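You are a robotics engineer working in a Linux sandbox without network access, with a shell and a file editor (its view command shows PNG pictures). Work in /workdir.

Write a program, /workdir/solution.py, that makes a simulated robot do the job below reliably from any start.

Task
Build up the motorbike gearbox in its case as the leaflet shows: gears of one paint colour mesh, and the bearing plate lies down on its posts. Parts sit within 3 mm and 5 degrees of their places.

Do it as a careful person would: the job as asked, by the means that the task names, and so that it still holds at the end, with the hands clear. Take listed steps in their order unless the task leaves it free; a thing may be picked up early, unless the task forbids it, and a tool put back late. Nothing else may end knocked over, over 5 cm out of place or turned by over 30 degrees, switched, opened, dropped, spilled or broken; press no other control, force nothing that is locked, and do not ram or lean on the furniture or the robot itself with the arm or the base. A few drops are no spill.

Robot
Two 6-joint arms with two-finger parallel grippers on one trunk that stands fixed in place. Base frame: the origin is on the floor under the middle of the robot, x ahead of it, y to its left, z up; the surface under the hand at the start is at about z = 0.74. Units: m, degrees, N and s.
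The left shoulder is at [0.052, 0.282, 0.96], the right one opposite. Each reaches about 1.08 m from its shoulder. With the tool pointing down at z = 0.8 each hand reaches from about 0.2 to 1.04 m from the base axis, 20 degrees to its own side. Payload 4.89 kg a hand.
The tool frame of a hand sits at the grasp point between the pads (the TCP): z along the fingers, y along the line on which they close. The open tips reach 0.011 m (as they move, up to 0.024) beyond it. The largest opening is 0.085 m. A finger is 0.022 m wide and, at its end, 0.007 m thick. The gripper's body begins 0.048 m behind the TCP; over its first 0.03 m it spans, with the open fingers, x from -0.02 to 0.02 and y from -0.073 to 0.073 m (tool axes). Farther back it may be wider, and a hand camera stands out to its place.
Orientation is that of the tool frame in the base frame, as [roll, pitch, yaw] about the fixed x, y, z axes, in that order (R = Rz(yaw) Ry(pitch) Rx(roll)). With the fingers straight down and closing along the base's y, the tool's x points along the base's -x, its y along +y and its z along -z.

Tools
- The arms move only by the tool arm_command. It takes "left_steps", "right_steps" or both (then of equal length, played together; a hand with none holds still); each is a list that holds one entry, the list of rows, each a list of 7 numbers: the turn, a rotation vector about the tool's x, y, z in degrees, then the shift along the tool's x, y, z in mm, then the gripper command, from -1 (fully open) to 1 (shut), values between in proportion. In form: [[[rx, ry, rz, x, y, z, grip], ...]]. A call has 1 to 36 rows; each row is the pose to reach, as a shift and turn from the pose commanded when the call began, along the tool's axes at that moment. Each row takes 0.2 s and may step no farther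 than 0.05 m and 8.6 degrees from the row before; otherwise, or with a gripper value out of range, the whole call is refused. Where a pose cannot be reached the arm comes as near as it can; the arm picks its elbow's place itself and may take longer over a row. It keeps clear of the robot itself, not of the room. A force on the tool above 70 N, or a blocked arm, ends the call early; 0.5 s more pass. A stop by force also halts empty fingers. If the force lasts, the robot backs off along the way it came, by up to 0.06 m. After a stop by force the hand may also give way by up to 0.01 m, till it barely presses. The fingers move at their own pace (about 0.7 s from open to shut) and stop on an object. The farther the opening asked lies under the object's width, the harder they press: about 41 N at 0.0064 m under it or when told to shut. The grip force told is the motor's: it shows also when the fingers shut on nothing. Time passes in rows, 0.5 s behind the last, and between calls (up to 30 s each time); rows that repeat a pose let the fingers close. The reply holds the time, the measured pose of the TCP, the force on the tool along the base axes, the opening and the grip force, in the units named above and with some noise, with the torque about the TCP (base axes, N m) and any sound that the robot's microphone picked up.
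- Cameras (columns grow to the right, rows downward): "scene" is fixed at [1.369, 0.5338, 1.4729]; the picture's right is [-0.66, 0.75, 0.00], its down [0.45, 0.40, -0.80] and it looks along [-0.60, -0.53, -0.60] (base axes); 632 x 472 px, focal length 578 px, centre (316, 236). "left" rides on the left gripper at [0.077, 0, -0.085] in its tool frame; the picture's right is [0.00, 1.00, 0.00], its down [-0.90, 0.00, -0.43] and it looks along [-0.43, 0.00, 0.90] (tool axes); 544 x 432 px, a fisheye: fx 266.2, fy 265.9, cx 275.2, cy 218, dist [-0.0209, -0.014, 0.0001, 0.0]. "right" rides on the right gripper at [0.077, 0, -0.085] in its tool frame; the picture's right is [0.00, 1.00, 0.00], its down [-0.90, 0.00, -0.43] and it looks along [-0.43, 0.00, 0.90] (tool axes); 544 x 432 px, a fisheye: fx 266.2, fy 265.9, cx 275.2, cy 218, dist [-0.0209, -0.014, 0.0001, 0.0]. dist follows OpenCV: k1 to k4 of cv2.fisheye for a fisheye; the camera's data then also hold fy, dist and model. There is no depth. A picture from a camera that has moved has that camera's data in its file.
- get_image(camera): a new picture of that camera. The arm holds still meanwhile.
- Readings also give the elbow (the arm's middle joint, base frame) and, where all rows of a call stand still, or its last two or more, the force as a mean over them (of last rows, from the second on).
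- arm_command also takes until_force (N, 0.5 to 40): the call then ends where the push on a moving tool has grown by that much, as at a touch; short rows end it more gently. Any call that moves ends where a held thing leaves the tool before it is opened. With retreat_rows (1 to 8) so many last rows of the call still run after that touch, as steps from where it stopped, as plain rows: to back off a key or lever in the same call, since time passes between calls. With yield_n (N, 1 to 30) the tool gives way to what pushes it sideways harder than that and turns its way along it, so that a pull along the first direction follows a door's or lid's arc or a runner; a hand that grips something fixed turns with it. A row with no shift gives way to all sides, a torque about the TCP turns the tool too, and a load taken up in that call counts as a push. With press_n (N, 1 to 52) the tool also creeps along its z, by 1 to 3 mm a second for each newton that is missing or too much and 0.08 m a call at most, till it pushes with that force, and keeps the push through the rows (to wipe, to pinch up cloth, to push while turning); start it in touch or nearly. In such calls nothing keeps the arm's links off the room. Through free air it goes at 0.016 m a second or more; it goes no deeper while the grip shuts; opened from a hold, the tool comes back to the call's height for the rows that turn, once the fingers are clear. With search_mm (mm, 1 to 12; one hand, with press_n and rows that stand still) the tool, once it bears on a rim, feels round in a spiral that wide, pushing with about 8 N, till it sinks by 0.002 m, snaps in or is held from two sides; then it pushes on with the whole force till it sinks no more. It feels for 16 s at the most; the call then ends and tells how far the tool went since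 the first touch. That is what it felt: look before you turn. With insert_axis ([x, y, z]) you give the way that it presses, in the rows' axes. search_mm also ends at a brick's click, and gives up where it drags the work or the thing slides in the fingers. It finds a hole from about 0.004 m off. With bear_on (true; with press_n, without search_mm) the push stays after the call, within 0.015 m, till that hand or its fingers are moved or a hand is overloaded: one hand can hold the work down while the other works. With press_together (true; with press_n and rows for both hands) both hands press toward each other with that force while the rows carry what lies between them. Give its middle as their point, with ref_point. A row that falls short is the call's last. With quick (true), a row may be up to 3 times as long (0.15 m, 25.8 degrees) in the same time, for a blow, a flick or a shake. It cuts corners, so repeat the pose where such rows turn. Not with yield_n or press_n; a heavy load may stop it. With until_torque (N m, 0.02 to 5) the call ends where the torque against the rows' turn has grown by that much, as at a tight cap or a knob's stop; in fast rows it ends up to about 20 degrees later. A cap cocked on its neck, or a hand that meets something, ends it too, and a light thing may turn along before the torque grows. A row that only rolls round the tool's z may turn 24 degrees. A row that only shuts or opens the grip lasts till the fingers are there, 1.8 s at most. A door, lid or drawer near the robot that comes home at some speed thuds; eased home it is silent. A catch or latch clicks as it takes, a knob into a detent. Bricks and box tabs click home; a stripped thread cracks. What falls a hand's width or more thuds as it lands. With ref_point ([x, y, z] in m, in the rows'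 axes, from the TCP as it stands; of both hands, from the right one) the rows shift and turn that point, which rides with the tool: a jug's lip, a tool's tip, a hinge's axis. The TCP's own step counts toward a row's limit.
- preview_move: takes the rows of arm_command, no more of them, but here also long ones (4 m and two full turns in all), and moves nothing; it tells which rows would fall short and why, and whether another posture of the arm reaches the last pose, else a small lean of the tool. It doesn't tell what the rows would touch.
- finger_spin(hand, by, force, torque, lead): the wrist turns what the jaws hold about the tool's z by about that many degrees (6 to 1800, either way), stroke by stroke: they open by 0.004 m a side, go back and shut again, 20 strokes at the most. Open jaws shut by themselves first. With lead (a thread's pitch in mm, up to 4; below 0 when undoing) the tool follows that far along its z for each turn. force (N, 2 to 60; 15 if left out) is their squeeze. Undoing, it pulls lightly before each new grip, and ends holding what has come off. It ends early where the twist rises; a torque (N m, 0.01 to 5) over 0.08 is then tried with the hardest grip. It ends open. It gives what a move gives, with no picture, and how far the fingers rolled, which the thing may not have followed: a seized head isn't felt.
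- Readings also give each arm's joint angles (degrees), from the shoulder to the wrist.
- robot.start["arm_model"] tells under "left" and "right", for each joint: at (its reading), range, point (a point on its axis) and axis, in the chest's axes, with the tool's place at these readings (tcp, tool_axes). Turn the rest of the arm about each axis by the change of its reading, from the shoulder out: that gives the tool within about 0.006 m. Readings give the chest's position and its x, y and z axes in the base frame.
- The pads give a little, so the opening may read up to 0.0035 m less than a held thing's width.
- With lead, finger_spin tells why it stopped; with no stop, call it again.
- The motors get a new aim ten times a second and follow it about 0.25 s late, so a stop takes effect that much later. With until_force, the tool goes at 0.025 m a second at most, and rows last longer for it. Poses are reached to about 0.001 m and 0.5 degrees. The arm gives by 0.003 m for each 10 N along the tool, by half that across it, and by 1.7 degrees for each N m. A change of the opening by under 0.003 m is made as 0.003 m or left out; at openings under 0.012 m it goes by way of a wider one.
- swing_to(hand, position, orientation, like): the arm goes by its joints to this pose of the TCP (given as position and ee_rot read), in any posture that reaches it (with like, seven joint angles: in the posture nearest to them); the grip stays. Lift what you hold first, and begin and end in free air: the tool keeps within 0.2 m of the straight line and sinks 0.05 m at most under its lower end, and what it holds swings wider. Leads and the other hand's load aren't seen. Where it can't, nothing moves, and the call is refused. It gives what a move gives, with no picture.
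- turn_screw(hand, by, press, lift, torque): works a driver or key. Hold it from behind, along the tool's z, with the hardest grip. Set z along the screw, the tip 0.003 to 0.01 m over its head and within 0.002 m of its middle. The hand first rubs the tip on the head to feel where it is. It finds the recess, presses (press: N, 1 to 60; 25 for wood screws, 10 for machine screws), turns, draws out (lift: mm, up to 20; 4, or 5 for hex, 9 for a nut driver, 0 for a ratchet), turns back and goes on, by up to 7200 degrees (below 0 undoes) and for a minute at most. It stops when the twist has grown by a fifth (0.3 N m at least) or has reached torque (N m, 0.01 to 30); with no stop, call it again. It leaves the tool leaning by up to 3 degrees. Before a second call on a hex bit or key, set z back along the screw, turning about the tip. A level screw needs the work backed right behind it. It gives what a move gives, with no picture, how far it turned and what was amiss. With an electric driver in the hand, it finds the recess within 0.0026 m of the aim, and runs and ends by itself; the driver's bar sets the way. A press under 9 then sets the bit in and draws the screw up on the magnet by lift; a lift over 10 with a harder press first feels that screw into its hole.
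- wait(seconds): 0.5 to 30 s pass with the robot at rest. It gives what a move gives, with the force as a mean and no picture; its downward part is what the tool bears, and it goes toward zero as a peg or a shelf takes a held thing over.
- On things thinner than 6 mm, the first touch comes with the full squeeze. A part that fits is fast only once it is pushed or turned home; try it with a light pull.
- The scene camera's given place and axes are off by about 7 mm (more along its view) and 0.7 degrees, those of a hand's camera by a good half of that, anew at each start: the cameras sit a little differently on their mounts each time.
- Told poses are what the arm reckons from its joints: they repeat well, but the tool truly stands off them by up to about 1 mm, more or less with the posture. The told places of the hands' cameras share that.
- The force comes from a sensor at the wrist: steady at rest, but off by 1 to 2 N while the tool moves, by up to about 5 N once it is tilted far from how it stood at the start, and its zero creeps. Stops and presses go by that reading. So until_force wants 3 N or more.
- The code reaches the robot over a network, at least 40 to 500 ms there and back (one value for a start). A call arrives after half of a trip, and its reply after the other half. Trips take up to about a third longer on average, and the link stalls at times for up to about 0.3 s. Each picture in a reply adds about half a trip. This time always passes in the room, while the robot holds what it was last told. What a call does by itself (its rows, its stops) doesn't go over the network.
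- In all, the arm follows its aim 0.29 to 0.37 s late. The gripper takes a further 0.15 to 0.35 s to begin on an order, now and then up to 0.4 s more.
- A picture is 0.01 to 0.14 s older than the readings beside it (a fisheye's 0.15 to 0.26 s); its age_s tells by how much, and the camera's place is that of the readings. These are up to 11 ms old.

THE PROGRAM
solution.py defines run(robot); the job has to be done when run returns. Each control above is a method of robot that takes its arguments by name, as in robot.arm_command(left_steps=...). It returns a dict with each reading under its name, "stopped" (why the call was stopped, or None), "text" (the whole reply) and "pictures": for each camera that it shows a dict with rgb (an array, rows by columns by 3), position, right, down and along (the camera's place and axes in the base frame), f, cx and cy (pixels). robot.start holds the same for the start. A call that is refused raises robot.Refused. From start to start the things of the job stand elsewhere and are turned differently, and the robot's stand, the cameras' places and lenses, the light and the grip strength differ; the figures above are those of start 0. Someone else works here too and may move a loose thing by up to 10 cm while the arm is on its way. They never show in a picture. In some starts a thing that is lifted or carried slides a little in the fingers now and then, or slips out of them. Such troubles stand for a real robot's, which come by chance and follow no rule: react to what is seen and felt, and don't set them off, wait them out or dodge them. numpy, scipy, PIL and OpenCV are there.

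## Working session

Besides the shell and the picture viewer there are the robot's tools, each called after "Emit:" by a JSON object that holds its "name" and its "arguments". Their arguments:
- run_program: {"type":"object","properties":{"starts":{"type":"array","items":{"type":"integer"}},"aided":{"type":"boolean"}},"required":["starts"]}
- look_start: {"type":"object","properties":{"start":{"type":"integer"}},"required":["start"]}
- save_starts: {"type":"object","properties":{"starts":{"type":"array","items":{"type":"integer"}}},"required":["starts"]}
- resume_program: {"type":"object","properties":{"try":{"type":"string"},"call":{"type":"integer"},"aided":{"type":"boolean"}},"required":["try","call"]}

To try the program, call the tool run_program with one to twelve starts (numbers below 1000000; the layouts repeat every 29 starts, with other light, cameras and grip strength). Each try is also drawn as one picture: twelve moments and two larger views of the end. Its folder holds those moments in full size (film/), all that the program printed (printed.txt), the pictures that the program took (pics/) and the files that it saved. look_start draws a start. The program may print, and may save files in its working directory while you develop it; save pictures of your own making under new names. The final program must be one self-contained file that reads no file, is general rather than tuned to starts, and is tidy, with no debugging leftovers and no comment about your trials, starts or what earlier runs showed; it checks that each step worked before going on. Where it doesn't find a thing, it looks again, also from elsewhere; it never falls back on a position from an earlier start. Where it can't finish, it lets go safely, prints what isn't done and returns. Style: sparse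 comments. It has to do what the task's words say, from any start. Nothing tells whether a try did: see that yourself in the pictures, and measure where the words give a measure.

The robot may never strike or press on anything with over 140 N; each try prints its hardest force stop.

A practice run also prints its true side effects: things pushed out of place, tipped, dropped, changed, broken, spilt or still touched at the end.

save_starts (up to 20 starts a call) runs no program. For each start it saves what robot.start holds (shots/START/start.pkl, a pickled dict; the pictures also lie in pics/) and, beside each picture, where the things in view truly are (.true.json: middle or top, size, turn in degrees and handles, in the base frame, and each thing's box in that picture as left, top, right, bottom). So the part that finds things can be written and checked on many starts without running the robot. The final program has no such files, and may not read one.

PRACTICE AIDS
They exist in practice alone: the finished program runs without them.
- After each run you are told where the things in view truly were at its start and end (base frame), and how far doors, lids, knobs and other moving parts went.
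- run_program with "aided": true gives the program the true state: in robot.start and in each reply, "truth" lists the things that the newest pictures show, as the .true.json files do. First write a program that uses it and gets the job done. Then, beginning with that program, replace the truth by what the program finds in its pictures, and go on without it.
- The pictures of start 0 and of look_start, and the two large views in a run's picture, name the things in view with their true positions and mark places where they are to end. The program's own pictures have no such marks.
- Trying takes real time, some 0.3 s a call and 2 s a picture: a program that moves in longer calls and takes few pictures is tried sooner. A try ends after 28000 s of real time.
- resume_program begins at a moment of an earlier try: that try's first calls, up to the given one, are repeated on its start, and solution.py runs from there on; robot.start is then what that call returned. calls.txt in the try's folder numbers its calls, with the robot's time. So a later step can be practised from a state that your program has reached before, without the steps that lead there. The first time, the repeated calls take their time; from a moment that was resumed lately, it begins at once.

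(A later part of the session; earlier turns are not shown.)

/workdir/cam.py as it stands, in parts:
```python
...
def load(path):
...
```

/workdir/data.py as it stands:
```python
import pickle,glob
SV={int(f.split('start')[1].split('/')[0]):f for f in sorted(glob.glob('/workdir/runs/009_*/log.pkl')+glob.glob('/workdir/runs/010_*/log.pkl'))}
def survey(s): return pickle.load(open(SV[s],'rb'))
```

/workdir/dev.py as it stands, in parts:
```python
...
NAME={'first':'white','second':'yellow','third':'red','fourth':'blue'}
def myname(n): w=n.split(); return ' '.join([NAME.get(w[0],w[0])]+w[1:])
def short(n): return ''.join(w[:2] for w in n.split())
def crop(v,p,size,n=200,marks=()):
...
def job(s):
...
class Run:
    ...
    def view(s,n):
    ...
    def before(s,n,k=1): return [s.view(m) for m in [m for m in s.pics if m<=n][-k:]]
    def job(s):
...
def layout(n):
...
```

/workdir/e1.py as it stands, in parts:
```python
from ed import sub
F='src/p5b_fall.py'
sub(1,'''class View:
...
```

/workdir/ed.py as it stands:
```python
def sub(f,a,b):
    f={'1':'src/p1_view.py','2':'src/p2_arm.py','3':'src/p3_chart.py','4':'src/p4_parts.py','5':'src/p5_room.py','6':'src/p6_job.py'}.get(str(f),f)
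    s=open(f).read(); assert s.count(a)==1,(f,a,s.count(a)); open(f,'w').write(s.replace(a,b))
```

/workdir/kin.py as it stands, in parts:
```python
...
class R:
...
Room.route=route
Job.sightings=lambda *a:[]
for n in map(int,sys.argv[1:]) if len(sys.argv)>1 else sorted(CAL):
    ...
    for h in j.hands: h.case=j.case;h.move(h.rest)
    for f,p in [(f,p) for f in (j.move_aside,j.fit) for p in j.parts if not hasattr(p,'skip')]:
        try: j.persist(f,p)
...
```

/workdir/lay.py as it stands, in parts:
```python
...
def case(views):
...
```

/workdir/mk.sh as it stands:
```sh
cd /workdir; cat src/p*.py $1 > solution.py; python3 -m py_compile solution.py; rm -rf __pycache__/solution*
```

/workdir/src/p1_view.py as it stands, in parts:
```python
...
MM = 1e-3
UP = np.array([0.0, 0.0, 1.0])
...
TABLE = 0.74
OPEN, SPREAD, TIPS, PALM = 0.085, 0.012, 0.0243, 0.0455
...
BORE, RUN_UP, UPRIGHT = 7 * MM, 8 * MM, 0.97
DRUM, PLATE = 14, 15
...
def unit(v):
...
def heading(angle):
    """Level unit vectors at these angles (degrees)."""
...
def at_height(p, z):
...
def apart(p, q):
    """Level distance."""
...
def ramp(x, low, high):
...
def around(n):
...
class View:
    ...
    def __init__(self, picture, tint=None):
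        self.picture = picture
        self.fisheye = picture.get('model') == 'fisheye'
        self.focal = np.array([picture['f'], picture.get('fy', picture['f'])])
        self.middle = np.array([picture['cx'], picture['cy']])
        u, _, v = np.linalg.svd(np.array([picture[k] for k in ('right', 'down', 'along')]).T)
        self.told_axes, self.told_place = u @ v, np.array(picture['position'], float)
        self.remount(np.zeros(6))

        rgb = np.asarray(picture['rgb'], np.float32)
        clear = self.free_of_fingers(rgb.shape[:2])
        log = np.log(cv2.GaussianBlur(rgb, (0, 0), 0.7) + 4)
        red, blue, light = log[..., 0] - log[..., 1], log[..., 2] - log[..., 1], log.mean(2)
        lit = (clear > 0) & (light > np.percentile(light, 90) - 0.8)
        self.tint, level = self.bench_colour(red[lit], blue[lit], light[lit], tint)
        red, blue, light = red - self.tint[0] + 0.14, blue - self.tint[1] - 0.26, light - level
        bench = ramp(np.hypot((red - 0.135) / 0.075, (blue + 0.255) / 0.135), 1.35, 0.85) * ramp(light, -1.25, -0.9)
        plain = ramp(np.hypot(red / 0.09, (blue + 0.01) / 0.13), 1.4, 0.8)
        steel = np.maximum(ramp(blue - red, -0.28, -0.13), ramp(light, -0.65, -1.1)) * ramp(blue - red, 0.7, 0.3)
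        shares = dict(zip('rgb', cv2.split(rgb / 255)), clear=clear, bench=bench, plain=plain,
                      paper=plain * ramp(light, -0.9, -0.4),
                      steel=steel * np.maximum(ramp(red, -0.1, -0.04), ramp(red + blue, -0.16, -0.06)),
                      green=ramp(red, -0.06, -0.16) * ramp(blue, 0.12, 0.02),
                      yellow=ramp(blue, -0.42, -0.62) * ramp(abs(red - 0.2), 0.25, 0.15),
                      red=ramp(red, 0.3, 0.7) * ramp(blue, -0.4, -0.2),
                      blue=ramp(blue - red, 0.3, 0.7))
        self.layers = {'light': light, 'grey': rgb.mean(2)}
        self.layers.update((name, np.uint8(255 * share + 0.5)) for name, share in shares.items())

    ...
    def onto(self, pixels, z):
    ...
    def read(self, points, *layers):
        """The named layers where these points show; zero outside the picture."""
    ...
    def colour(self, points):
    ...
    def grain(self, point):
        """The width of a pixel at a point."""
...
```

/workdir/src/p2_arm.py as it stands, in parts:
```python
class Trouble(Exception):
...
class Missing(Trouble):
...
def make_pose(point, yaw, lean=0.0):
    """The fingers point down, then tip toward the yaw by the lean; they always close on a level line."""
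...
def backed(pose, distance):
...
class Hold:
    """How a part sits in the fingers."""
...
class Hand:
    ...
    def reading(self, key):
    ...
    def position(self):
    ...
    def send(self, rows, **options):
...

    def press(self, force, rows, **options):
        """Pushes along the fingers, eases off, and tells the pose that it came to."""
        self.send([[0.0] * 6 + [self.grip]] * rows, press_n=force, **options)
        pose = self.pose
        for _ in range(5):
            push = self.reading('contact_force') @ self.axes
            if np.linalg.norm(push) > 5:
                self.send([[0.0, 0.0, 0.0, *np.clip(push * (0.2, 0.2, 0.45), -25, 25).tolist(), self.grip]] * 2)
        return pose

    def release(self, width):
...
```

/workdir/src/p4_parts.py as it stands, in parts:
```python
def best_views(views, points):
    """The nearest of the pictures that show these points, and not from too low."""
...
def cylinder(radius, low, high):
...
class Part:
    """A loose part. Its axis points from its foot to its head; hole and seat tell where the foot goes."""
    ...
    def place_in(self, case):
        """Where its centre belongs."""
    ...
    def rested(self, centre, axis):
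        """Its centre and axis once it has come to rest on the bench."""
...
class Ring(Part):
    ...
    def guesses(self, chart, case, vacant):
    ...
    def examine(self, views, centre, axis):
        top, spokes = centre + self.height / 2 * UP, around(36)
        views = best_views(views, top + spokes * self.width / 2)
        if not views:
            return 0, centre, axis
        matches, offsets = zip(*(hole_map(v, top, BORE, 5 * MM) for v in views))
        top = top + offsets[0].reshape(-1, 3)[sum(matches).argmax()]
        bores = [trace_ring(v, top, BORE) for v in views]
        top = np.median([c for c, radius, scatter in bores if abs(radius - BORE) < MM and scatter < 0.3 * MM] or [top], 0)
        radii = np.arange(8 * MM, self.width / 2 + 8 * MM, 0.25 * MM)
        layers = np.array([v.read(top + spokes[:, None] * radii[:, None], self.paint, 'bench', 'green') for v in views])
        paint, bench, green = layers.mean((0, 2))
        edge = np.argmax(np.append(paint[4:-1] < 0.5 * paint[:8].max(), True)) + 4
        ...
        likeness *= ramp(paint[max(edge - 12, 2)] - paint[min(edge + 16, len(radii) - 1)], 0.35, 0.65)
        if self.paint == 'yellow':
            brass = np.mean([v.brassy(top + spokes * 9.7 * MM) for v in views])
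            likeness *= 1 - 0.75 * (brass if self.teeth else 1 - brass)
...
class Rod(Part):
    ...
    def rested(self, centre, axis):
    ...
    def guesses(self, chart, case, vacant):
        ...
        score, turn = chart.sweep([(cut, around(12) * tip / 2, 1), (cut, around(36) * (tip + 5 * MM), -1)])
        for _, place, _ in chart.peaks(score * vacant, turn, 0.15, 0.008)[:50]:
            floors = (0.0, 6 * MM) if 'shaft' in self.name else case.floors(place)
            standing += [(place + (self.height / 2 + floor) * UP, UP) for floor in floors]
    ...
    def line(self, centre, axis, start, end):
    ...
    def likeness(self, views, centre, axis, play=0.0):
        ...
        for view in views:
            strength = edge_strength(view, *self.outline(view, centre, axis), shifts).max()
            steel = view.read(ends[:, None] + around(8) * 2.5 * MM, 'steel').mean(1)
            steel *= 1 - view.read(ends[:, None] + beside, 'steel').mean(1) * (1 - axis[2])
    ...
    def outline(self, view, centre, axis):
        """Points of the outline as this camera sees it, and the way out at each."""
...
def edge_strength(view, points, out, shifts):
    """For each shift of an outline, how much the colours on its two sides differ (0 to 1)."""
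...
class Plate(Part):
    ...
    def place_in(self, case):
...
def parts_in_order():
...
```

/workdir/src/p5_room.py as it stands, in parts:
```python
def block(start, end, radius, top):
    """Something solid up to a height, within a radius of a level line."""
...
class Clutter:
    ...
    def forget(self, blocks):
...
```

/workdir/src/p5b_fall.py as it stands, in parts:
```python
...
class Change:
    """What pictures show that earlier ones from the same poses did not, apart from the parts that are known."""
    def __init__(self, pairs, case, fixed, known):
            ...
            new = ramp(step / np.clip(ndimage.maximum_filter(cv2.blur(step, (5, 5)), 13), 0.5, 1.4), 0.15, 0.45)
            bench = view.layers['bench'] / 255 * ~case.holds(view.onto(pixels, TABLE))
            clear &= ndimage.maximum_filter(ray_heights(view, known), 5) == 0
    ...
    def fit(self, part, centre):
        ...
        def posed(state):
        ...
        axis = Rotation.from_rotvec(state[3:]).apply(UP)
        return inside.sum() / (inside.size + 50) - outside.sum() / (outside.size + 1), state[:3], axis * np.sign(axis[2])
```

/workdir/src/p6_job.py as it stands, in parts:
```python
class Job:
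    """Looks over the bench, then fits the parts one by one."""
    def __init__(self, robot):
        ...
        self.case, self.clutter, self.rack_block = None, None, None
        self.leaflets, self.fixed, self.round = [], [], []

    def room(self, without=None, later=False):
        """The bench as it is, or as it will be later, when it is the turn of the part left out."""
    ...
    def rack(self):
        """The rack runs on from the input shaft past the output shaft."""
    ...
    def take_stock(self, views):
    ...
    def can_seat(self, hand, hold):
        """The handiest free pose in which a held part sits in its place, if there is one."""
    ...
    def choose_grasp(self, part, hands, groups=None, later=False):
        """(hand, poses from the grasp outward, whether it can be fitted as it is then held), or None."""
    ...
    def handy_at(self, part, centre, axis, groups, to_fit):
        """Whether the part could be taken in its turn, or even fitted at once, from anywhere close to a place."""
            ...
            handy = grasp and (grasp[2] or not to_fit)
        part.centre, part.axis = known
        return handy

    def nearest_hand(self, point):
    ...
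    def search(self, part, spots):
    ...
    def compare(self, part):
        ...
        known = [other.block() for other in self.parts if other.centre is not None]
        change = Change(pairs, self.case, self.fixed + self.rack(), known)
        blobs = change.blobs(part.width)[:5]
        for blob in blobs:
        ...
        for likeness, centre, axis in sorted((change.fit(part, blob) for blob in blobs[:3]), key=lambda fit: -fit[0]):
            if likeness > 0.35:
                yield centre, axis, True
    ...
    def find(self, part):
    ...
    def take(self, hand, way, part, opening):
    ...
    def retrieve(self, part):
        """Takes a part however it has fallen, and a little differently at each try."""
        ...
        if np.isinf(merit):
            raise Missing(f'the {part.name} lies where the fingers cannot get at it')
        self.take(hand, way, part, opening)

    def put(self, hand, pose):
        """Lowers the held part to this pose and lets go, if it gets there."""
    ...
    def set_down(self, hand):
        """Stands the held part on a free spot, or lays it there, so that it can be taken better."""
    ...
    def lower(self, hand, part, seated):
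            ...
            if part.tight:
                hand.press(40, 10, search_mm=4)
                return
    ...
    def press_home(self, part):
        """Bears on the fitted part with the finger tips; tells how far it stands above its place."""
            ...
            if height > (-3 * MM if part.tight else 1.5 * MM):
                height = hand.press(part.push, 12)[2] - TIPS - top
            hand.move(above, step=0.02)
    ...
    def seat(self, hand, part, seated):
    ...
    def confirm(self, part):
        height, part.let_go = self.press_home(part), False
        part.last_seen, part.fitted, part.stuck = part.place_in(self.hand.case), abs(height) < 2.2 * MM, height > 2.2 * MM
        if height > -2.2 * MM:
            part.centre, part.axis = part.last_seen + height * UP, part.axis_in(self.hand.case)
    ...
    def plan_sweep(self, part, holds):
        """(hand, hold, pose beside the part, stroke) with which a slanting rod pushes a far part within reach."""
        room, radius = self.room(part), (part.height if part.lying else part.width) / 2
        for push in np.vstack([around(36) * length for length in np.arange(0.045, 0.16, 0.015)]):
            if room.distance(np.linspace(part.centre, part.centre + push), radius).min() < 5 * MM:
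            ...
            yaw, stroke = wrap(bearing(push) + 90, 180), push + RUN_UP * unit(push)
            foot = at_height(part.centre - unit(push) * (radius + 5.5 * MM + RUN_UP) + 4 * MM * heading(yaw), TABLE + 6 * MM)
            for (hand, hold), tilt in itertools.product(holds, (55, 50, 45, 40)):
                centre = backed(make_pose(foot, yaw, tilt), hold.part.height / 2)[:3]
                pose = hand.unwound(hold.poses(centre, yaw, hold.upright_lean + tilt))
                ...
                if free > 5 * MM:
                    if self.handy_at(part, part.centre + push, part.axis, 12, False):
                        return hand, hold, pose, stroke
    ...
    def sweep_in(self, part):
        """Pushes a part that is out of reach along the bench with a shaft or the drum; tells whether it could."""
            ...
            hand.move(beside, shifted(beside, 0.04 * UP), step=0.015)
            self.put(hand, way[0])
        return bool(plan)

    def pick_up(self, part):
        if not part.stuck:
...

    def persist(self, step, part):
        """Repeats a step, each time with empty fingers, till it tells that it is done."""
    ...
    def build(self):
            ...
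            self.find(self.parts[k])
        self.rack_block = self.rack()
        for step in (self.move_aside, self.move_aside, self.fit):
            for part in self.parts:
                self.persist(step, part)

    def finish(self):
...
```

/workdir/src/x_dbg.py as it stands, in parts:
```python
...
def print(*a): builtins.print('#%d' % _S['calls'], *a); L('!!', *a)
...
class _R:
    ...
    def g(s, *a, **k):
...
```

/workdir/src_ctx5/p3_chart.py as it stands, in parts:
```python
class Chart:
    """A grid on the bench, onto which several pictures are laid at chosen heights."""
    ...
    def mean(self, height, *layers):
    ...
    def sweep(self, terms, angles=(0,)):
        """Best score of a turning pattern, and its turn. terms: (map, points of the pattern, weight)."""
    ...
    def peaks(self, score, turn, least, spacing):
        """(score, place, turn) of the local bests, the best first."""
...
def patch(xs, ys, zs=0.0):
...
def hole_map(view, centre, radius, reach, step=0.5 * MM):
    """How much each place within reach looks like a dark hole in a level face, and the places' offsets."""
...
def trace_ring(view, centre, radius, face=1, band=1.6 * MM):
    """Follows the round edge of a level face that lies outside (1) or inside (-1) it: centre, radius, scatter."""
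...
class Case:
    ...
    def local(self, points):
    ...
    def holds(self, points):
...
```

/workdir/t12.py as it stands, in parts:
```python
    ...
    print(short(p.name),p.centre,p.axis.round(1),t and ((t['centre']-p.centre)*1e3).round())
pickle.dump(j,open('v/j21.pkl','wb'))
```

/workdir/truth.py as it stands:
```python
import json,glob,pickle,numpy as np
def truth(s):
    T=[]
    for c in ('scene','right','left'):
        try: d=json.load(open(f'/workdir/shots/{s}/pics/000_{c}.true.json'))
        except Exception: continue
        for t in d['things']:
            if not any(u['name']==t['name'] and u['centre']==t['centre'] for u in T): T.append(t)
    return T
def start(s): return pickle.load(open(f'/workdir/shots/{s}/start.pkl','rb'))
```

View /workdir/v/a.png

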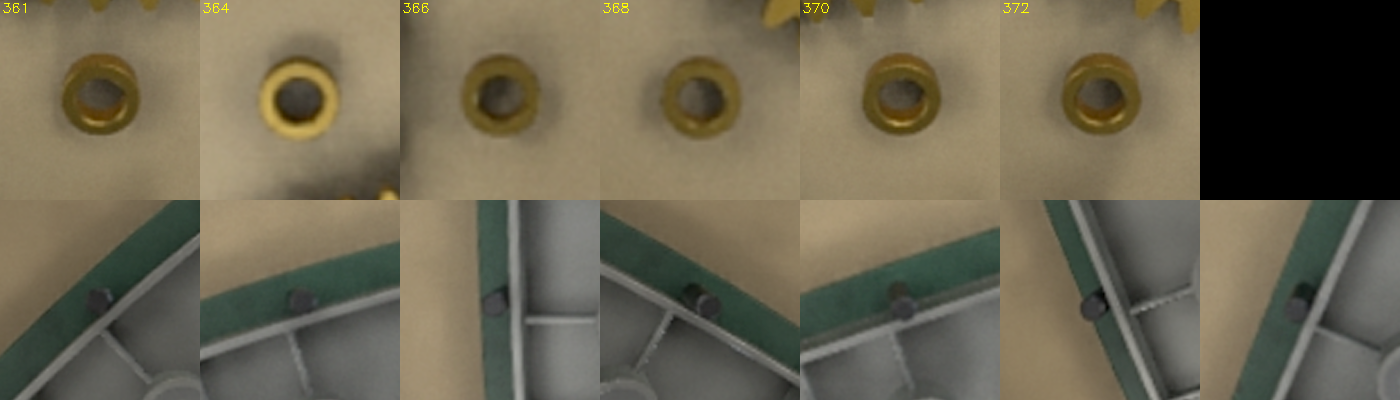

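```bash
cd /workdir; cat > t15.py <<'E'
"""replay of close inspections: t15.py NAME runs..."""
from dev import *
import re
o=[]
for f in sorted(sum([glob.glob('runs/%s_*/log.pkl'%p) for p in sys.argv[2:]],[])):
    name=f.split('/')[1];r=Run(name)
    for l in open('runs/%s/dbg.txt'%name):
        m=re.search(r'^(\d+) .*inspect (.*?) (\d\.\d\d) \[(.*?)\] \[(.*?)\] true\[(.*?)\]',l)
        if not m or sys.argv[1] not in m[2]: continue
        c,e=(np.array(m[k].split(),float)*MM for k in (4,6))
        if np.linalg.norm(e)>.009: continue
        p=[p for p in parts_in_order() if p.name==m[2]][0];V=r.before(int(m[1]),1+isinstance(p,Rod))
        q,d,a=p.examine(V,c+e*(1,1,0)+heading(int(m[1])*77)*.0025,unit(np.array(eval(m[5]))));o.append('%s/%s %s>%.2f e%.1f>%.1f d%.1f'%(name[9:],m[1],m[3],q,apart(e,(0,0))*1e3,apart(d,c+e)*1e3,apart(d,c)*1e3))
print(*o,sep=' | ')
E
cat > e3.py <<'E'
from ed import sub
sub(4,'''    def examine(self, views, centre, axis):
        top, spokes = centre + self.height / 2 * UP, around(36)
        views = best_views(views, top + spokes * self.width / 2)
        if not views:
            return 0, centre, axis
        matches, offsets = zip(*(hole_map(v, top, BORE, 5 * MM) for v in views))
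        top = top + offsets[0].reshape(-1, 3)[sum(matches).argmax()]
        bores = [trace_ring(v, top, BORE) for v in views]
        top = np.median([c for c, radius, scatter in bores if abs(radius - BORE) < MM and scatter < 0.3 * MM] or [top], 0)
''','''    def by_bore(self, views, top):
        matches, offsets = zip(*(hole_map(v, top, BORE, 5 * MM) for v in views))
        top = top + offsets[0].reshape(-1, 3)[sum(matches).argmax()]
        bores = [trace_ring(v, top, BORE) for v in views]
        return np.median([c for c, radius, scatter in bores if abs(radius - BORE) < MM and scatter < 0.3 * MM] or [top], 0)

    def by_outline(self, views, top):
        spokes, radii = around(36), self.width / 2 + np.arange(-3, 6, 0.25) * MM
        for _ in range(6):
            rim = top - self.height / 2 * UP + spokes[:, None] * radii[:, None]
            hues = np.array([-np.diff(np.log(v.colour(rim) + 4)[..., 1:])[..., 0] for v in views])
            hues -= np.median(hues[..., -4:], (1, 2), keepdims=True)
            inside = ramp(hues / np.maximum(np.median(hues.max(2), 1), 0.1)[:, None, None], 0.2, 0.6)
            reach = np.maximum.accumulate(inside[..., ::-1], 2).sum(2).mean(0) * 0.25 * MM
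            top = top + 2 * np.clip(reach - np.median(reach), -2 * MM, 2 * MM) @ spokes / len(spokes)
        return top

    def examine(self, views, centre, axis):
        top, spokes = centre + self.height / 2 * UP, around(36)
        views = best_views(views, top + spokes * self.width / 2)
        if not views:
            return 0, centre, axis
        top = self.by_bore(views, top) if self.teeth else self.by_outline(views, top)
''')
E
python3 e3.py; python3 t15.py collar 02[4-8]
```

```text
29/382 0.84>0.99 e0.6>1.1 d1.5 | 29/403 0.59>0.93 e0.7>2.0 d2.1 | 31/284 0.93>1.00 e1.2>1.0 d1.7 | 31/302 0.93>1.00 e0.3>1.8 d1.6 | 32/289 0.72>0.93 e1.3>1.2 d1.6 | 32/308 0.70>0.59 e1.1>0.5 d1.0 | 32/321 0.84>0.99 e0.1>1.2 d1.1 | 34/328 0.84>0.99 e1.1>0.9 d1.3 | 34/350 0.84>0.84 e0.6>0.9 d0.3 | 34/362 0.84>0.99 e1.1>0.9 d1.4 | 36/325 0.93>0.99 e1.0>0.5 d1.5 | 36/344 0.93>1.00 e0.6>0.5 d1.2 | 36/357 0.84>0.99 e1.0>0.9 d1.4 | 50/314 0.72>0.99 e1.2>0.8 d2.0 | 50/334 0.84>1.00 e1.2>0.7 d1.6 | 67/232 0.93>0.99 e0.9>0.7 d1.2 | 72/239 0.84>1.00 e0.7>1.2 d1.8 | 73/281 0.93>0.99 e0.6>0.9 d1.0 | 75/327 0.84>0.99 e0.4>1.3 d1.4 | 75/357 0.84>1.00 e0.3>2.0 d1.7 | 82/297 0.93>1.00 e0.5>0.9 d1.4 | 31/364 0.93>1.00 e1.4>1.0 d1.6 | 31/385 0.84>1.00 e0.3>1.5 d1.8 | 39/334 0.93>0.99 e0.4>1.2 d1.2 | 39/352 0.84>0.99 e0.4>1.2 d1.6 | 40/83 0.99>0.99 e0.7>0.3 d0.6 | 40/370 0.99>0.99 e0.7>0.6 d0.5 | 40/385 0.84>1.00 e1.3>1.0 d2.1 | 40/404 0.84>0.99 e0.1>1.5 d1.6 | 45/81 0.84>0.72 e0.1>1.0 d0.9 | 45/196 0.93>0.99 e1.1>0.1 d1.0 | 45/432 0.84>0.99 e0.3>1.3 d1.5 | 45/453 0.93>0.99 e0.2>0.4 d0.5 | 45/461 0.93>0.99 e0.3>0.8 d1.1 | 50/324 0.84>1.00 e0.9>0.8 d1.8 | 50/345 0.72>0.99 e1.4>0.8 d2.0 | 57/314 0.36>0.63 e0.8>1.9 d1.4 | 57/329 0.99>1.00 e1.1>1.0 d0.2 | 57/341 0.84>0.99 e0.8>1.8 d1.4 | 57/361 0.05>0.99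 e4.8>1.1 d5.4 | 57/372 0.01>0.99 e5.3>1.2 d5.4
```

```bash
cd /workdir; cat > t16.py <<'E'
"""inventory replay on logged runs"""
from dev import *
for f in sorted(sum([glob.glob('runs/%s/log.pkl'%p) for p in sys.argv[1:]],[])):
    name=f.split('/')[1];r=Run(name);j,V=r.job();T=[];Q={}
    for n in list(r.pics)[:r.n0]:
        T+=[t for t in r.pics[n][3] or [] if not any(u['name']==t['name'] and apart(u['centre'],t['centre'])<.004 for u in T)]
    T=T or truth(int(name[9:])%29)
    f0=Part.sightings
    def f(s,*a):
        o=f0(s,*a);Q[s]=o;return o
    Part.sightings=f;j.take_stock(V);Part.sightings=f0;o=[]
    for p in j.parts:
        C=[t['centre'] for t in T if myname(t['name'])==p.name];err=lambda c:min([np.linalg.norm(c-u) for u in C]+[1])
        if p.centre is None or err(p.centre)>.005: o.append('BAD %s %s'%(short(p.name),p.centre))
        if p.name=='case dowel' and p.hole==0 or o and short(p.name) in o[-1]: o.append(short(p.name)+':'+','.join('%.2f%s'%(q,'*'*int(err(c)<.005)) for q,c,a in Q[p][:5]))
    print(name,*o,flush=True)
E
(python3 t16.py '028_*' 027_start59 027_start67 > v/k0.txt 2>&1 & python3 t16.py '026_*' 027_start7? > v/k1.txt 2>&1; wait); cat v/k0.txt v/k1.txt
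```

```text
027_start59 cado:0.83*,0.47*,0.26 cado:0.47*,0.26
027_start67 cado:0.86*,0.85* cado:0.85*
028_start31 BAD yeouge None yeouge: cado:0.86*,0.66* cado:0.66*
028_start39 cado:0.90*,0.85*,0.56 cado:0.85*,0.56
028_start40 cado:0.77*,0.75* cado:0.75*
028_start45 cado:0.84*,0.30,0.29 BAD cado [ 0.28  -0.146  0.753] cado:0.30,0.29
028_start50 cado:0.89*,0.87*,0.86 cado:0.87*,0.74*
028_start57 cado:0.85*,0.82*,0.27 cado:0.82*,0.27
026_start29 cado:0.84*,0.81*,0.56,0.40 cado:0.81*,0.56,0.40
026_start31 cado:0.84*,0.65* cado:0.65*
026_start32 cado:0.85*,0.83*,0.31 cado:0.83*,0.31
026_start34 cado:0.73*,0.59,0.53* cado:0.53*
026_start36 cado:0.80*,0.80* cado:0.80*
026_start50 cado:0.90*,0.79,0.37* BAD cado [ 1.058 -0.028  0.745] cado:0.79*,0.79,0.37*
026_start54 cado:0.78*,0.58* cado:0.58*
027_start72 cado:0.83*,0.81*,0.30,0.26,0.25 cado:0.81*,0.30,0.26,0.25
027_start73 BAD thco None thco: cado:0.85*,0.83*,0.26,0.25 cado:0.83*,0.26,0.25
027_start75 cado:0.84*,0.82*,0.25 cado:0.82*,0.39,0.25
```

```bash
cd /workdir; cat > e4.py <<'E'
from ed import sub
sub(4,'''        top = top + offsets[0].reshape(-1, 3)[sum(matches).argmax()]
        bores = [trace_ring(v, top, BORE) for v in views]
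        return np.median([c for c, radius, scatter in bores if abs(radius - BORE) < MM and scatter < 0.3 * MM] or [top], 0)
''','''        return top + offsets[0].reshape(-1, 3)[sum(matches).argmax()]
''')
sub(4,'''else self.by_outline(views, top)
''','''else self.by_outline(views, top)
        bores = [trace_ring(v, top, BORE) for v in views]
        top = np.median([c for c, radius, scatter in bores if abs(radius - BORE) < MM and scatter < 0.3 * MM] or [top], 0)
''')
E
python3 e4.py; python3 t15.py collar 02[6-8] | sed 's/[0-9]*\/[0-9]* [0-9.]*>//g; s/e[0-9.]*>//g'; cat > t14.py <<'E'
from dev import *
I=[]
for name,k,c in (('028_start31',4,[.632,-.407,.746]),('027_start73',11,None),('028_start45',13,[.668,.067,.759])):
    r=Run(name);j,V=r.job();j.take_stock(V);p=j.parts[k]
    if c is None:
        T=[t['centre'] for n in list(r.pics)[:r.n0] for t in r.pics[n][3] if t['name']==p.name];c=max(T,key=lambda c:apart(c,j.parts[10].centre))
    c=np.array(c);ch=Chart(V,j.case.middle-.46,j.case.middle+.46,2*MM);G=p.guesses(ch,j.case,~j.case.holds(ch.points))
    print(name,c,[int(apart(g[0],c)*1e3) for g in G],p.examine(V,c,UP),j.leaflets)
    W=sorted([v for v in V if v.read(c+around(8)*.01,'clear').min()>.9],key=lambda v:v.grain(c))
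    if k<12: I+=[crop(v,c,.12,200) for v in W[:3]]
cv2.imwrite('v/a.png',np.hstack(I))
cut=np.mean([ch.mean(h,'steel')[0] for h in (.012,.024)],0)
score,turn=ch.sweep([(cut, around(12) * .0025, 1), (cut, around(36) * .01, -1)]);near=apart(ch.points,c)<.004
print(score[near].round(2),[(k,round(s,2),int(apart(q,c)*1e3)) for k,(s,q,_) in enumerate(ch.peaks(score*~j.case.holds(ch.points),turn,.15,.008)) if apart(q,c)<.02])
print(ndimage.uniform_filter(ch.mean(0.012, 'plain', 'bench')[1], 30)[near].mean())
E
rm -f v/a.png; python3 t14.py
```

```text
0.99 1.2 d1.5 | 0.59 0.6 d0.0 | 1.00 1.3 d2.0 | 0.93 0.3 d0.0 | 0.93 1.1 d1.4 | 0.70 1.1 d0.0 | 0.84 0.2 d0.1 | 0.99 0.9 d1.3 | 0.84 0.6 d0.0 | 0.84 1.0 d0.0 | 0.93 1.0 d1.6 | 0.93 0.6 d0.0 | 0.84 1.0 d0.0 | 0.99 0.8 d2.0 | 0.93 1.0 d0.3 | 0.93 0.7 d0.1 | 1.00 1.2 d1.8 | 0.93 0.7 d0.1 | 0.84 0.4 d0.1 | 1.00 2.0 d1.7 | 0.93 0.5 d0.1 | 0.97 1.3 d2.3 | 0.84 0.3 d0.0 | 0.93 0.8 d0.6 | 0.84 0.3 d0.3 | 0.99 0.8 d0.1 | 0.99 0.8 d0.2 | 1.00 1.0 d2.1 | 0.99 1.5 d1.6 | 0.84 0.1 d0.0 | 0.93 1.1 d0.0 | 0.99 1.2 d1.3 | 0.93 0.2 d0.0 | 0.93 0.2 d0.3 | 1.00 0.8 d1.8 | 0.99 0.8 d2.0 | 0.36 0.9 d0.1 | 1.00 1.3 d0.3 | 0.84 0.8 d0.1 | 0.99 1.1 d5.4 | 0.99 0.9 d5.7
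028_start31 [ 0.632 -0.407  0.746] [2, 199, 111] (np.float64(0.1819022292309912), array([ 0.633, -0.407,  0.746]), array([0., 0., 1.])) [array([ 0.587, -0.148, -3.9  ]), array([ 0.567, -0.728, -3.117]), array([  0.847,   0.577, 176.989])]
027_start73 [ 0.863 -0.083  0.745] [147, 572, 5, 444] (np.float64(0.0), array([ 0.863, -0.083,  0.745]), array([0., 0., 1.])) [array([   0.885,    0.117, -171.876]), array([ 0.753, -0.605,  6.752]), array([   0.804,    0.73 , -172.556])]
028_start45 [0.668 0.067 0.759] [327, 175, 94, 155, 128, 186, 106, 267, 196, 251, 102] (np.float64(0.5389568209648132), array([0.668, 0.067, 0.759]), array([0., 0., 1.])) [array([ 0.518,  0.007, -5.627]), array([ 0.509, -0.557, -2.025]), array([  0.766,   0.755, 177.976])]
[0.25 0.27 0.16 0.16 0.33 0.36 0.24 0.15 0.32 0.33 0.23 0.3  0.32] [(115, np.float64(0.36), 0)]
0.30912522199869935
```

View /workdir/v/a.png

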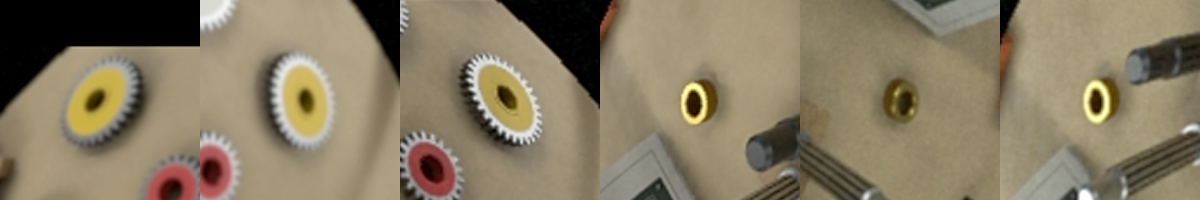

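```bash
cd /workdir; cat > t14.py <<'E'
from dev import *
r=Run('027_start73');j,V=r.job();c=np.array([.863,-.083,.75]);W=sorted([v for v in V if v.read(c+around(8)*.01,'clear').min()>.9],key=lambda v:v.grain(c))
for v in W[:3]: print(v.colour(c+around(6)*.0095).round().astype(int).tolist(),v.read(c+around(6)*.0095,'light').mean(),v.tint)
I=[]
for name,n,c in (('028_start45',194,[.6255,-.2962,.753]),('026_start50',470,None),('026_start50',509,None)):
    r=Run(name)
    if c is None:
        l=[l for l in open('runs/%s/dbg.txt'%name) if 'inspect' in l and int(l.split()[0])<n][-1];n=int(l.split()[0]);c=np.array(l.split('[')[1].split(']')[0].split(),float)*MM;print(l[:90])
    I+=[crop(v,np.array(c),.08,200,np.array(c)+cylinder(.005,-.013,.013)) for v in r.before(n,2)]
cv2.imwrite('v/a.png',np.hstack(I))
D={}
for n in range(29):
    c=layout(n)[0]
    for t in truth(n):
        if myname(t['name']) in [p.name for p in parts_in_order()]: D.setdefault(t['name'].split()[-1],[]).append(c.local(np.array(t['centre'])))
for k,v in D.items(): print(k,np.min(v,0)[:2],np.max(v,0)[:2],apart(np.array(v),(0,0)).max().round(3))
E
rm -f v/a.png; python3 t14.py
```

```text
[[160, 139, 65], [224, 197, 101], [247, 222, 129], [228, 211, 123], [248, 237, 143], [242, 223, 133]] 0.3304136 (0.12369871139526367, -0.3162989616394043)
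[[79, 65, 29], [86, 72, 29], [80, 65, 27], [73, 59, 25], [82, 68, 27], [91, 73, 34]] -0.58151966 (0.10410928726196289, -0.32987070083618164)
[[239, 231, 149], [254, 252, 152], [218, 208, 126], [222, 214, 127], [255, 250, 154], [250, 239, 153]] 0.4742484 (0.10311460494995117, -0.32473039627075195)
464 1091s inspect case dowel 0.33 [ 906.1 -494.2  745. ] [-0.4, -0.92, 0.0] true[143.9 464
503 1179s inspect case dowel 0.42 [ 853.4 -522.7  753. ] [0.0, 0.0, 1.0] true[196.6 492.7 
shaft [ 0.138 -0.042] [0.218 0.124] 0.226
drum [-0.202 -0.212] [0.304 0.193] 0.335
gear [-0.33  -0.342] [0.104 0.252] 0.401
collar [-0.286 -0.296] [0.305 0.169] 0.379
dowel [-0.177 -0.258] [0.359 0.159] 0.363
plate [ 0.057 -0.245] [0.367 0.112] 0.375
```

View /workdir/v/a.png

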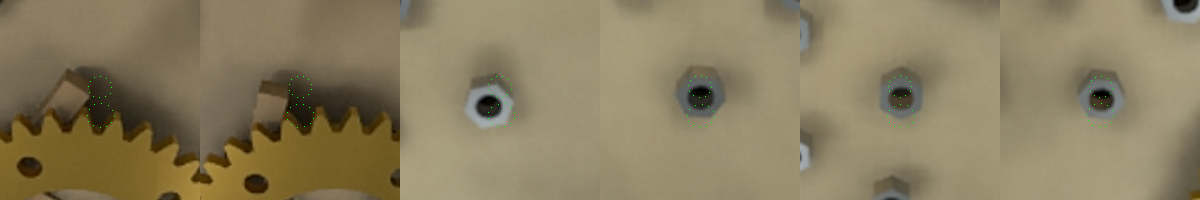

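```bash
cd /workdir; cat > e5.py <<'E'
from ed import sub
F='src/p5b_fall.py'
sub(1,"yellow=ramp(blue, -0.42, -0.62)","yellow=ramp(blue - 0.16 * ramp(light, 0.1, 0.5), -0.42, -0.62)")
sub(4,"        if self.paint == 'yellow':\n","        if self.paint == 'yellow' and self.painted < 15 * MM:\n")
sub(4,'''        for _, place, _ in chart.peaks(score * vacant, turn, 0.15, 0.008)[:50]:
''','''        score *= 1 + ndimage.maximum_filter(chart.mean(0.006, 'green')[0], int(0.02 / chart.step))
        for _, place, _ in chart.peaks(score * vacant, turn, 0.15, 0.008)[:80]:
''')
sub(F,"bench = view.layers['bench'] / 255 * ~case.holds(view.onto(pixels, TABLE))","bench = np.maximum(view.layers['bench'], view.layers['green']) / 255 * ~case.holds(view.onto(pixels, TABLE))")
sub(F,'''        return inside.sum() / (inside.size + 50) - outside.sum() / (outside.size + 1), state[:3], axis * np.sign(axis[2])
''','''        likeness = inside.sum() / (inside.size + 50) - outside.sum() / (outside.size + 1)
        body = np.linspace(state[:3], posed(state)[0].reshape(-1, 3), 5)[2:4]
        paint = max([view.read(body, part.paint).mean() for view in views], default=0)
        return likeness * ramp(paint, 0.1, 0.3), state[:3], axis * np.sign(axis[2])
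''')
sub(6,'''        change = Change(pairs, self.case, self.fixed + self.rack(), known)
''','''        change = Change(pairs, self.case, self.fixed + self.rack(), known + self.racked)
''')
sub(6,"self.leaflets, self.fixed, self.round = [], [], []","self.leaflets, self.fixed, self.racked, self.round = [], [], [], []")
sub(6,'''        self.rack_block = self.rack()
        for step in (self.move_aside, self.move_aside, self.fit):
            for part in self.parts:
                self.persist(step, part)
''','''        self.rack_block, self.racked = self.rack(), [shaft.block() for shaft in self.parts[:2]]
        for part in self.parts * 2:
            try:
                self.persist(self.bring_in_reach, part)
            except Trouble as trouble:
                print(f'Left for later: {trouble}.')
        for part in self.parts:
            self.persist(self.fit, part)
''')
sub(6,"if likeness > 0.35:","if likeness > 0.4:")
sub(2,'''    def press(self, force, rows, **options):
        """Pushes along the fingers, eases off, and tells the pose that it came to."""
        self.send([[0.0] * 6 + [self.grip]] * rows, press_n=force, **options)
        pose = self.pose
        for _ in range(5):
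            push = self.reading('contact_force') @ self.axes
            if np.linalg.norm(push) > 5:
                self.send([[0.0, 0.0, 0.0, *np.clip(push * (0.2, 0.2, 0.45), -25, 25).tolist(), self.grip]] * 2)
        return pose
''','''    def bear(self, force, give, rows):
        """One step toward a straight push with this force; the arm gives by so many mm a newton."""
        shift = (self.reading('contact_force') @ self.axes + force * UP) * (0.2, 0.2, give)
        self.send([[0.0, 0.0, 0.0, *np.clip(shift, -25, 25).tolist(), self.grip]] * rows)

    def press(self, force, down_to=np.inf, **options):
        """Pushes along the fingers, straighter and harder while above a height; eases off and tells how low it got."""
        self.send([[0.0] * 6 + [self.grip]] * 12, press_n=force, **options)
        for share in (1.0, 1.05, 1.1, 1.15, 1.2, 1.2):
            if self.position[2] > down_to:
                self.bear(share * force, 0.3, 6)
        height = self.position[2]
        for _ in range(5):
            if np.linalg.norm(self.reading('contact_force')) > 5:
                self.bear(0, 0.45, 2)
        return height
''')
sub(6,"hand.press(40, 10, search_mm=4)","hand.press(40, search_mm=4)")
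sub(6,"height = hand.press(part.push, 12)[2] - TIPS - top","height = hand.press(part.push, top + TIPS + 0.7 * MM) - TIPS - top")
sub(6,'''        height, part.let_go = self.press_home(part), False
        part.last_seen, part.fitted, part.stuck = part.place_in(self.hand.case), abs(height) < 2.2 * MM, height > 2.2 * MM
''','''        height = self.press_home(part)
        part.last_seen, part.fitted, part.stuck = part.place_in(self.hand.case), abs(height) < 2.2 * MM, height > 2.2 * MM
        part.let_go = part.tight and part.stuck and height < 9 * MM
''')
s=open('src/p6_job.py').read()
a=s.index('    def pick_up(self, part):');b=s.index('    def persist(self')
s=s[:a]+'''    def unblock(self, part):
        """Picks up a neighbour that keeps the hand from a part; tells whether there was one."""
        loose = [other for other in self.parts[2:] if not (other is part or other.fitted or other.centre is None)]
        for other in sorted(loose, key=lambda other: apart(other.centre, part.centre))[:4]:
            place, other.centre = other.centre, None
            helps, other.centre = self.handy_at(part, part.centre, part.axis, 12, False), place
            if helps and self.choose_grasp(other, self.hands, 12):
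                self.find(other)
                self.pick_up(other)
                return True
        return False

    def pick_up(self, part):
        """Takes a part, or else does what lets it be taken next time."""
        grasp = self.choose_grasp(part, [self.hand], 12) or self.choose_grasp(part, self.hands, 12)
        if grasp or part.askew or not (self.unblock(part) or self.sweep_in(part)):
            grasp = grasp or self.choose_grasp(part, self.hands)
            if grasp and not part.askew:
                self.take(*grasp[:2], part, part.width + SPREAD)
            else:
                self.retrieve(part)

    def in_reach(self, part):
        return part.centre is not None and not part.askew and bool(self.choose_grasp(part, self.hands, 12, later=True))

    def bring_in_reach(self, part):
        """Moves a part that could not be taken in its turn; tells whether there is no more to do."""
        if not self.in_reach(part):
            self.find(part)
            if not self.in_reach(part):
                self.pick_up(part)
                return False
        return True

    def fit(self, part):
        if not part.let_go:
            if not part.stuck:
                self.find(part)
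            part.stuck = False
            self.pick_up(part)
            seated = self.can_seat(self.hand, self.hand.hold) if part.centre is None and not part.askew else None
            if seated is None:
                return False
            self.seat(self.hand, part, seated)
        self.confirm(part)
        return True

'''+s[b:]
open('src/p6_job.py','w').write(s)
sub(6,'''            self.put(hand, way[0])
''','''            if not self.put(hand, way[0]):
                self.set_down(hand)
            self.find(part)
''')
sub(6,'''            raise Missing(f'the {part.name} lies where the fingers cannot get at it')
        self.take(''','''            part.misleads += [part.centre] * (4 if part.askew else 1)
            raise Trouble(f'the {part.name} lies where the fingers cannot get at it')
        part.askew = True
        self.take(''')
sub(6,'''        part.centre, part.axis = known
        return handy
''','''        earlier = [other for other in self.parts[:self.parts.index(part)] if not (other.fitted or other.centre is None)]
        handy = handy and all(self.in_reach(other) for other in earlier if to_fit and apart(other.centre, centre) < 0.14)
        part.centre, part.axis = known
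        return handy
''')
sub('kin.py','j.move_aside','j.bring_in_reach')
E
python3 e5.py; sh mk.sh; (timeout 550 python3 kin.py 5 11 16 21 10 23 12 > v/k0.txt 2>&1 & python3 t16.py '028_*' 027_start73 026_start34 > v/k1.txt 2>&1; wait); cat v/k0.txt v/k1.txt | grep -v "^  " | cut -c1-400 | uniq -c; cat > t13.py <<'E'
from dev import *
j=pickle.load(open('v/j21.pkl','rb'));p=j.parts[13];j.rack_block=j.rack();j.clutter.forget(j.room().blocks);p.centre=np.array([1.0095,-.0647,.745]);p.axis=heading(46)
ys=np.arange(-.16,.05,.02);print('     ',*['%4d'%(y*100) for y in ys.round(3)]);c=p.centre
for x in np.arange(.94,1.03,.02):
    G=[j.choose_grasp(p,j.hands,12,True) for p.centre in patch(x,ys,.745)]
    print('%.2f '%x,*['%s%+03d'%(g[0].name[0],g[1][0,4]) if g else '   .' for g in G])
rods=[j.parts[k] for k in (0,1,DRUM)];p.centre=c
G={(h,r):j.choose_grasp(r,[h]) for r in rods for h in j.hands}
pl=j.plan_sweep(p,[(h,Hold(r,g[1][0],0)) for (h,r),g in G.items() if g]);print(pl and (pl[0].name,pl[1].part.name,pl[2],pl[3]))
E
python3 t13.py
```

```text
      1 5 358 12s <sweep reouge 53@-130 yaw-39 lean45> sedr:l insh:l oush:l yeinge:l+15 reouge:r+30 blouge:r+35 thco:l+15 cado:l-5 sedr:l bepl:l
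      1 11 356 10s <sweep thco 67@130 yaw40 lean45> sedr:r insh:r oush:l whinge:r+30 yeouge:r-15 yeinge:r+30 reouge:r+30 thco:l-50 sedr:r bepl:l
      2 Trying again: the thrust collar lies where the fingers cannot get at it.
      1 Traceback (most recent call last):
      1 IndexError: too many indices for array: array is 1-dimensional, but 2 were indexed
      1 026_start34 cado:0.73*,0.59,0.57,0.53*,0.49 BAD cado [ 0.691 -0.272  0.753] cado:0.57,0.53*,0.49,0.42,0.33
      1 027_start73 cado:0.85*,0.83*,0.42,0.35,0.31 cado:0.83*,0.42,0.35,0.31,0.26
      1 028_start31 cado:0.86*,0.66*,0.57 cado:0.66*,0.57
      1 028_start39 cado:0.90*,0.85*,0.56,0.29,0.28 cado:0.85*,0.69*,0.56,0.29,0.28
      1 028_start40 cado:0.77*,0.75* cado:0.75*
      1 028_start45 cado:0.84*,0.54*,0.30,0.29 cado:0.54*,0.30,0.29
      1 028_start50 cado:0.89*,0.87*,0.86,0.52 cado:0.87*,0.74*,0.52
      1 028_start57 cado:0.85*,0.82*,0.28,0.27 cado:0.82*,0.28,0.27
       -16  -14  -12  -10   -8   -6   -4   -2    0    2    4
0.94     .    .    .    .    . r+20 r-35    .    .    .    .
0.96     .    .    .    .    . r+30    .    .    .    .    .
0.98     .    .    .    .    .    .    .    .    .    .    .
1.00     .    .    .    .    .    .    .    .    .    .    .
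1.02     .    .    .    .    .    .    .    .    .    .    .
None
```

```bash
cd /workdir; cat > t17.py <<'E'
from dev import *
O=[]
for f in sorted(sum([glob.glob('runs/%s/log.pkl'%p) for p in sys.argv[2:]],[])):
    name=f.split('/')[1];r=Run(name);j,V=r.job();Q={}
    T=[t for n in list(r.pics)[:r.n0] for t in r.pics[n][3] or []] or truth(int(name[9:])%29)
    f0=Part.sightings
    def f(s,*a):
        o=f0(s,*a);Q[s]=o;return o
    Part.sightings=f;j.take_stock(V);Part.sightings=f0;p=j.parts[12];C=np.array([t['centre'] for t in T if t['name']==p.name])
    for q,c,a in Q[p]:
        e=np.linalg.norm(C-c,axis=1).min();W=best_views(V,p.line(c,a,-.5,.5))
        if (e<.005 and q<.7) or (e>.015 and q>.4):
            I=np.vstack([crop(v,c,.06,90) for v in (W[0],W[-1])]);cv2.putText(I,'%s %.2f%s'%(name[9:],q,'*'*int(e<.005)),(2,12),0,.4,(0,255,255))
            pts=[p.outline(v,c,a) for v in W]
            O.append((e<.005,q,I,name[9:],len(W),int(a[2]),apart(c,j.case.middle),np.mean([np.add(*v.read(x+o*.004,'bench','green')).mean() for v,(x,o) in zip(W,pts)]),np.mean([v.read(x-o*.002,'steel').mean() for v,(x,o) in zip(W,pts)]),np.median([v.read(c+a*.013,'light') for v in W]),min(p.likeness([v],c,a) for v in W)))
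pickle.dump(O,open('v/o%s.pkl'%sys.argv[1],'wb'))
E
(python3 t17.py 0 '028_*' '027_start[56]*' '025_start1?' & python3 t17.py 1 '026_*' '027_start[78]*' 023_start1; wait); rm -f v/a.png; python3 - <<'E'
import pickle,cv2,numpy as np
O=sorted(pickle.load(open('/workdir/v/o0.pkl','rb'))+pickle.load(open('/workdir/v/o1.pkl','rb')),key=lambda o:(o[0],o[1]))
for o in O: print(int(o[0]),*o[3:6],*['%.2f'%x for x in (o[1],*o[6:])])
I=[o[2] for o in O];I+=[I[0]*0]*(-len(I)%14);cv2.imwrite('/workdir/v/a.png',np.vstack([np.hstack(I[k:k+14]) for k in range(0,len(I),14)]))
E
```

```text
0 18 5 1 0.42 0.34 0.05 0.43 -1.33 0.00
0 73 5 1 0.42 0.33 0.42 0.44 -0.75 0.00
0 34 5 1 0.42 0.37 0.01 0.42 -1.56 0.00
0 75 5 1 0.43 0.41 0.18 0.50 -0.94 0.26
0 34 5 1 0.49 0.41 0.22 0.55 -1.19 0.00
0 67 4 1 0.50 0.41 0.23 0.56 -1.08 0.45
0 50 5 1 0.52 0.32 0.41 0.43 -0.94 0.00
0 59 5 1 0.53 0.32 0.42 0.46 -1.09 0.16
0 39 5 1 0.56 0.32 0.42 0.54 -0.98 0.44
0 29 5 1 0.56 0.11 0.53 0.84 -0.27 0.41
0 34 5 1 0.57 0.33 0.45 0.45 -1.28 0.00
0 31 5 1 0.57 0.32 0.40 0.43 -0.98 0.00
0 29 4 1 0.63 0.33 0.41 0.57 -1.08 0.00
1 50 5 1 0.37 0.29 1.00 0.60 -0.78 0.15
1 59 5 1 0.47 0.33 1.00 0.55 -0.81 0.13
1 12 5 1 0.52 0.06 0.64 0.63 -1.15 0.35
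1 34 5 1 0.53 0.09 0.66 0.62 -1.13 0.42
1 45 5 1 0.54 0.07 0.62 0.75 -1.07 0.44
1 54 5 1 0.58 0.28 0.95 0.48 -0.80 0.00
1 31 5 1 0.66 0.08 0.97 0.89 -1.00 0.45
1 31 5 1 0.66 0.08 0.96 0.91 -1.01 0.56
```

View /workdir/v/a.png

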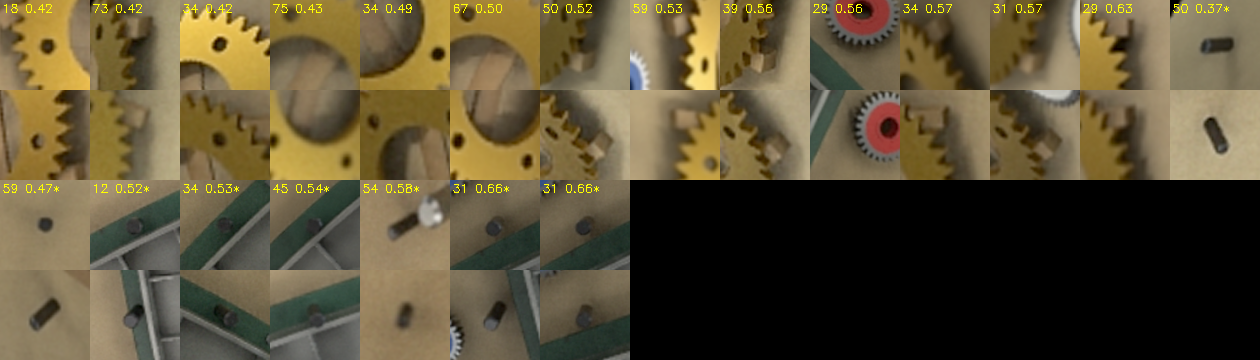

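```bash
cd /workdir; cat > e6.py <<'E'
from ed import sub
sub(4,'''            strength = edge_strength(view, *self.outline(view, centre, axis), shifts).max()
''','''            rim, out = self.outline(view, centre, axis)
            strength = edge_strength(view, rim, out, shifts).max()
            if not self.long:
                strength *= ramp(np.add(*view.read(rim + 4 * MM * out, 'bench', 'green')).mean(), 0.15, 0.6)
''')
sub(6,'''            foot = at_height(part.centre - unit(push) * (radius + 5.5 * MM + RUN_UP) + 4 * MM * heading(yaw), TABLE + 6 * MM)
''','''            foot = part.centre - unit(push) * (radius + 5.5 * MM + RUN_UP) + 2.5 * MM * heading(yaw) * (not part.lying)
''')
sub(6,"centre = backed(make_pose(foot, yaw, tilt), hold.part.height / 2)[:3]","centre = backed(make_pose(at_height(foot, TABLE + 5 * MM), yaw, tilt), hold.part.height / 2)[:3]")
sub(6,"self.handy_at(part, part.centre + push, part.axis, 12, False)","self.handy_at(part, *part.rested(part.centre + push, UP), 8 if part.lying else 12, False)")
sub(6,"np.arange(0.045, 0.16, 0.015)","np.arange(0.03 if part.lying else 0.045, 0.16, 0.015)")
s=open('kin.py').read()
a=s.index("    r=R(n);");b=s.index("    j.rack_block=")
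body=s[a:b]
s=s[:a]+'''    G=sorted(f.split('/')[1] for f in glob.glob('runs/*_start*/log.pkl') if f[5:8]>='025' and int(f.split('start')[1].split('/')[0])%29==n)
    if G:
        r=R(n);r.w=0;j=Job(r);O=[];k,V=Run(G[-1]).job();k.take_stock(V);t0=time.time()
        for a in ('case','leaflets','fixed','clutter','parts'): setattr(j,a,getattr(k,a))
    else:
'''+''.join('    '+l+'\n' for l in body.splitlines())+s[b:]
s=s.replace("Job.sightings=lambda *a:[]","Job.search=Job.compare=lambda *a:[]")
open('kin.py','w').write(s)
E
python3 e6.py; sh mk.sh; (timeout 550 python3 kin.py 16 21 10 28 > v/k0.txt 2>&1 & (python3 t13.py | tail -1; python3 t15.py dowel 02[5-8] | tr '|' '\n' | awk '{split($2,a,">"); if (a[2]<0.7) print}' | tr '\n' '|') > v/k1.txt 2>&1; wait); cat v/k0.txt v/k1.txt | grep -v "^  " | cut -c1-900 | uniq -c
```

```text
      2 Trying again: the thrust collar lies where the fingers cannot get at it.
      2 the thrust collar was not found
      1 16 299 30s <NO SWEEP thco> <NO SWEEP thco> insh:l oush:l blinge:r+10 cado:l+25 cado:l-15 sedr:l+5 bepl:l
      1 21 353 14s <sweep cado 98@-130 yaw-40 lean45> insh:l-10 insh:r oush:r yeouge:r-15 reouge:r+25 cado:r+30 sedr:r+5 bepl:l bepl:r
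      1 10 332 11s <sweep reouge 52@119 yaw29 lean45> insh:r insh:r oush:r reouge:r+30 reinge:r-15 blouge:r+5 sedr:r bepl:r
      1 28 322 6s insh:l oush:l whinge:r+10 thco:l+35 cado:r+5 sedr:r sedr:r-55 bepl:l
      1 ('left', 'input shaft', array([  0.995,  -0.006,   0.799, -50.   ,  55.   ]), array([-0.029, -0.024,  0.   ]))
      1  12/151 0.57>0.57 e1.3>1.3 d0.0 | 31/346 0.53>0.53 e1.1>1.1 d0.1 | 34/387 0.48>0.46 e1.3>1.3 d0.1 | 34/412 0.56>0.56 e1.2>1.3 d0.1 | 31/431 0.50>0.50 e1.1>1.1 d0.1 | 50/424 0.69>0.69 e0.9>0.9 d0.0 | 50/435 0.71>0.69 e1.1>1.2 d0.1|
```

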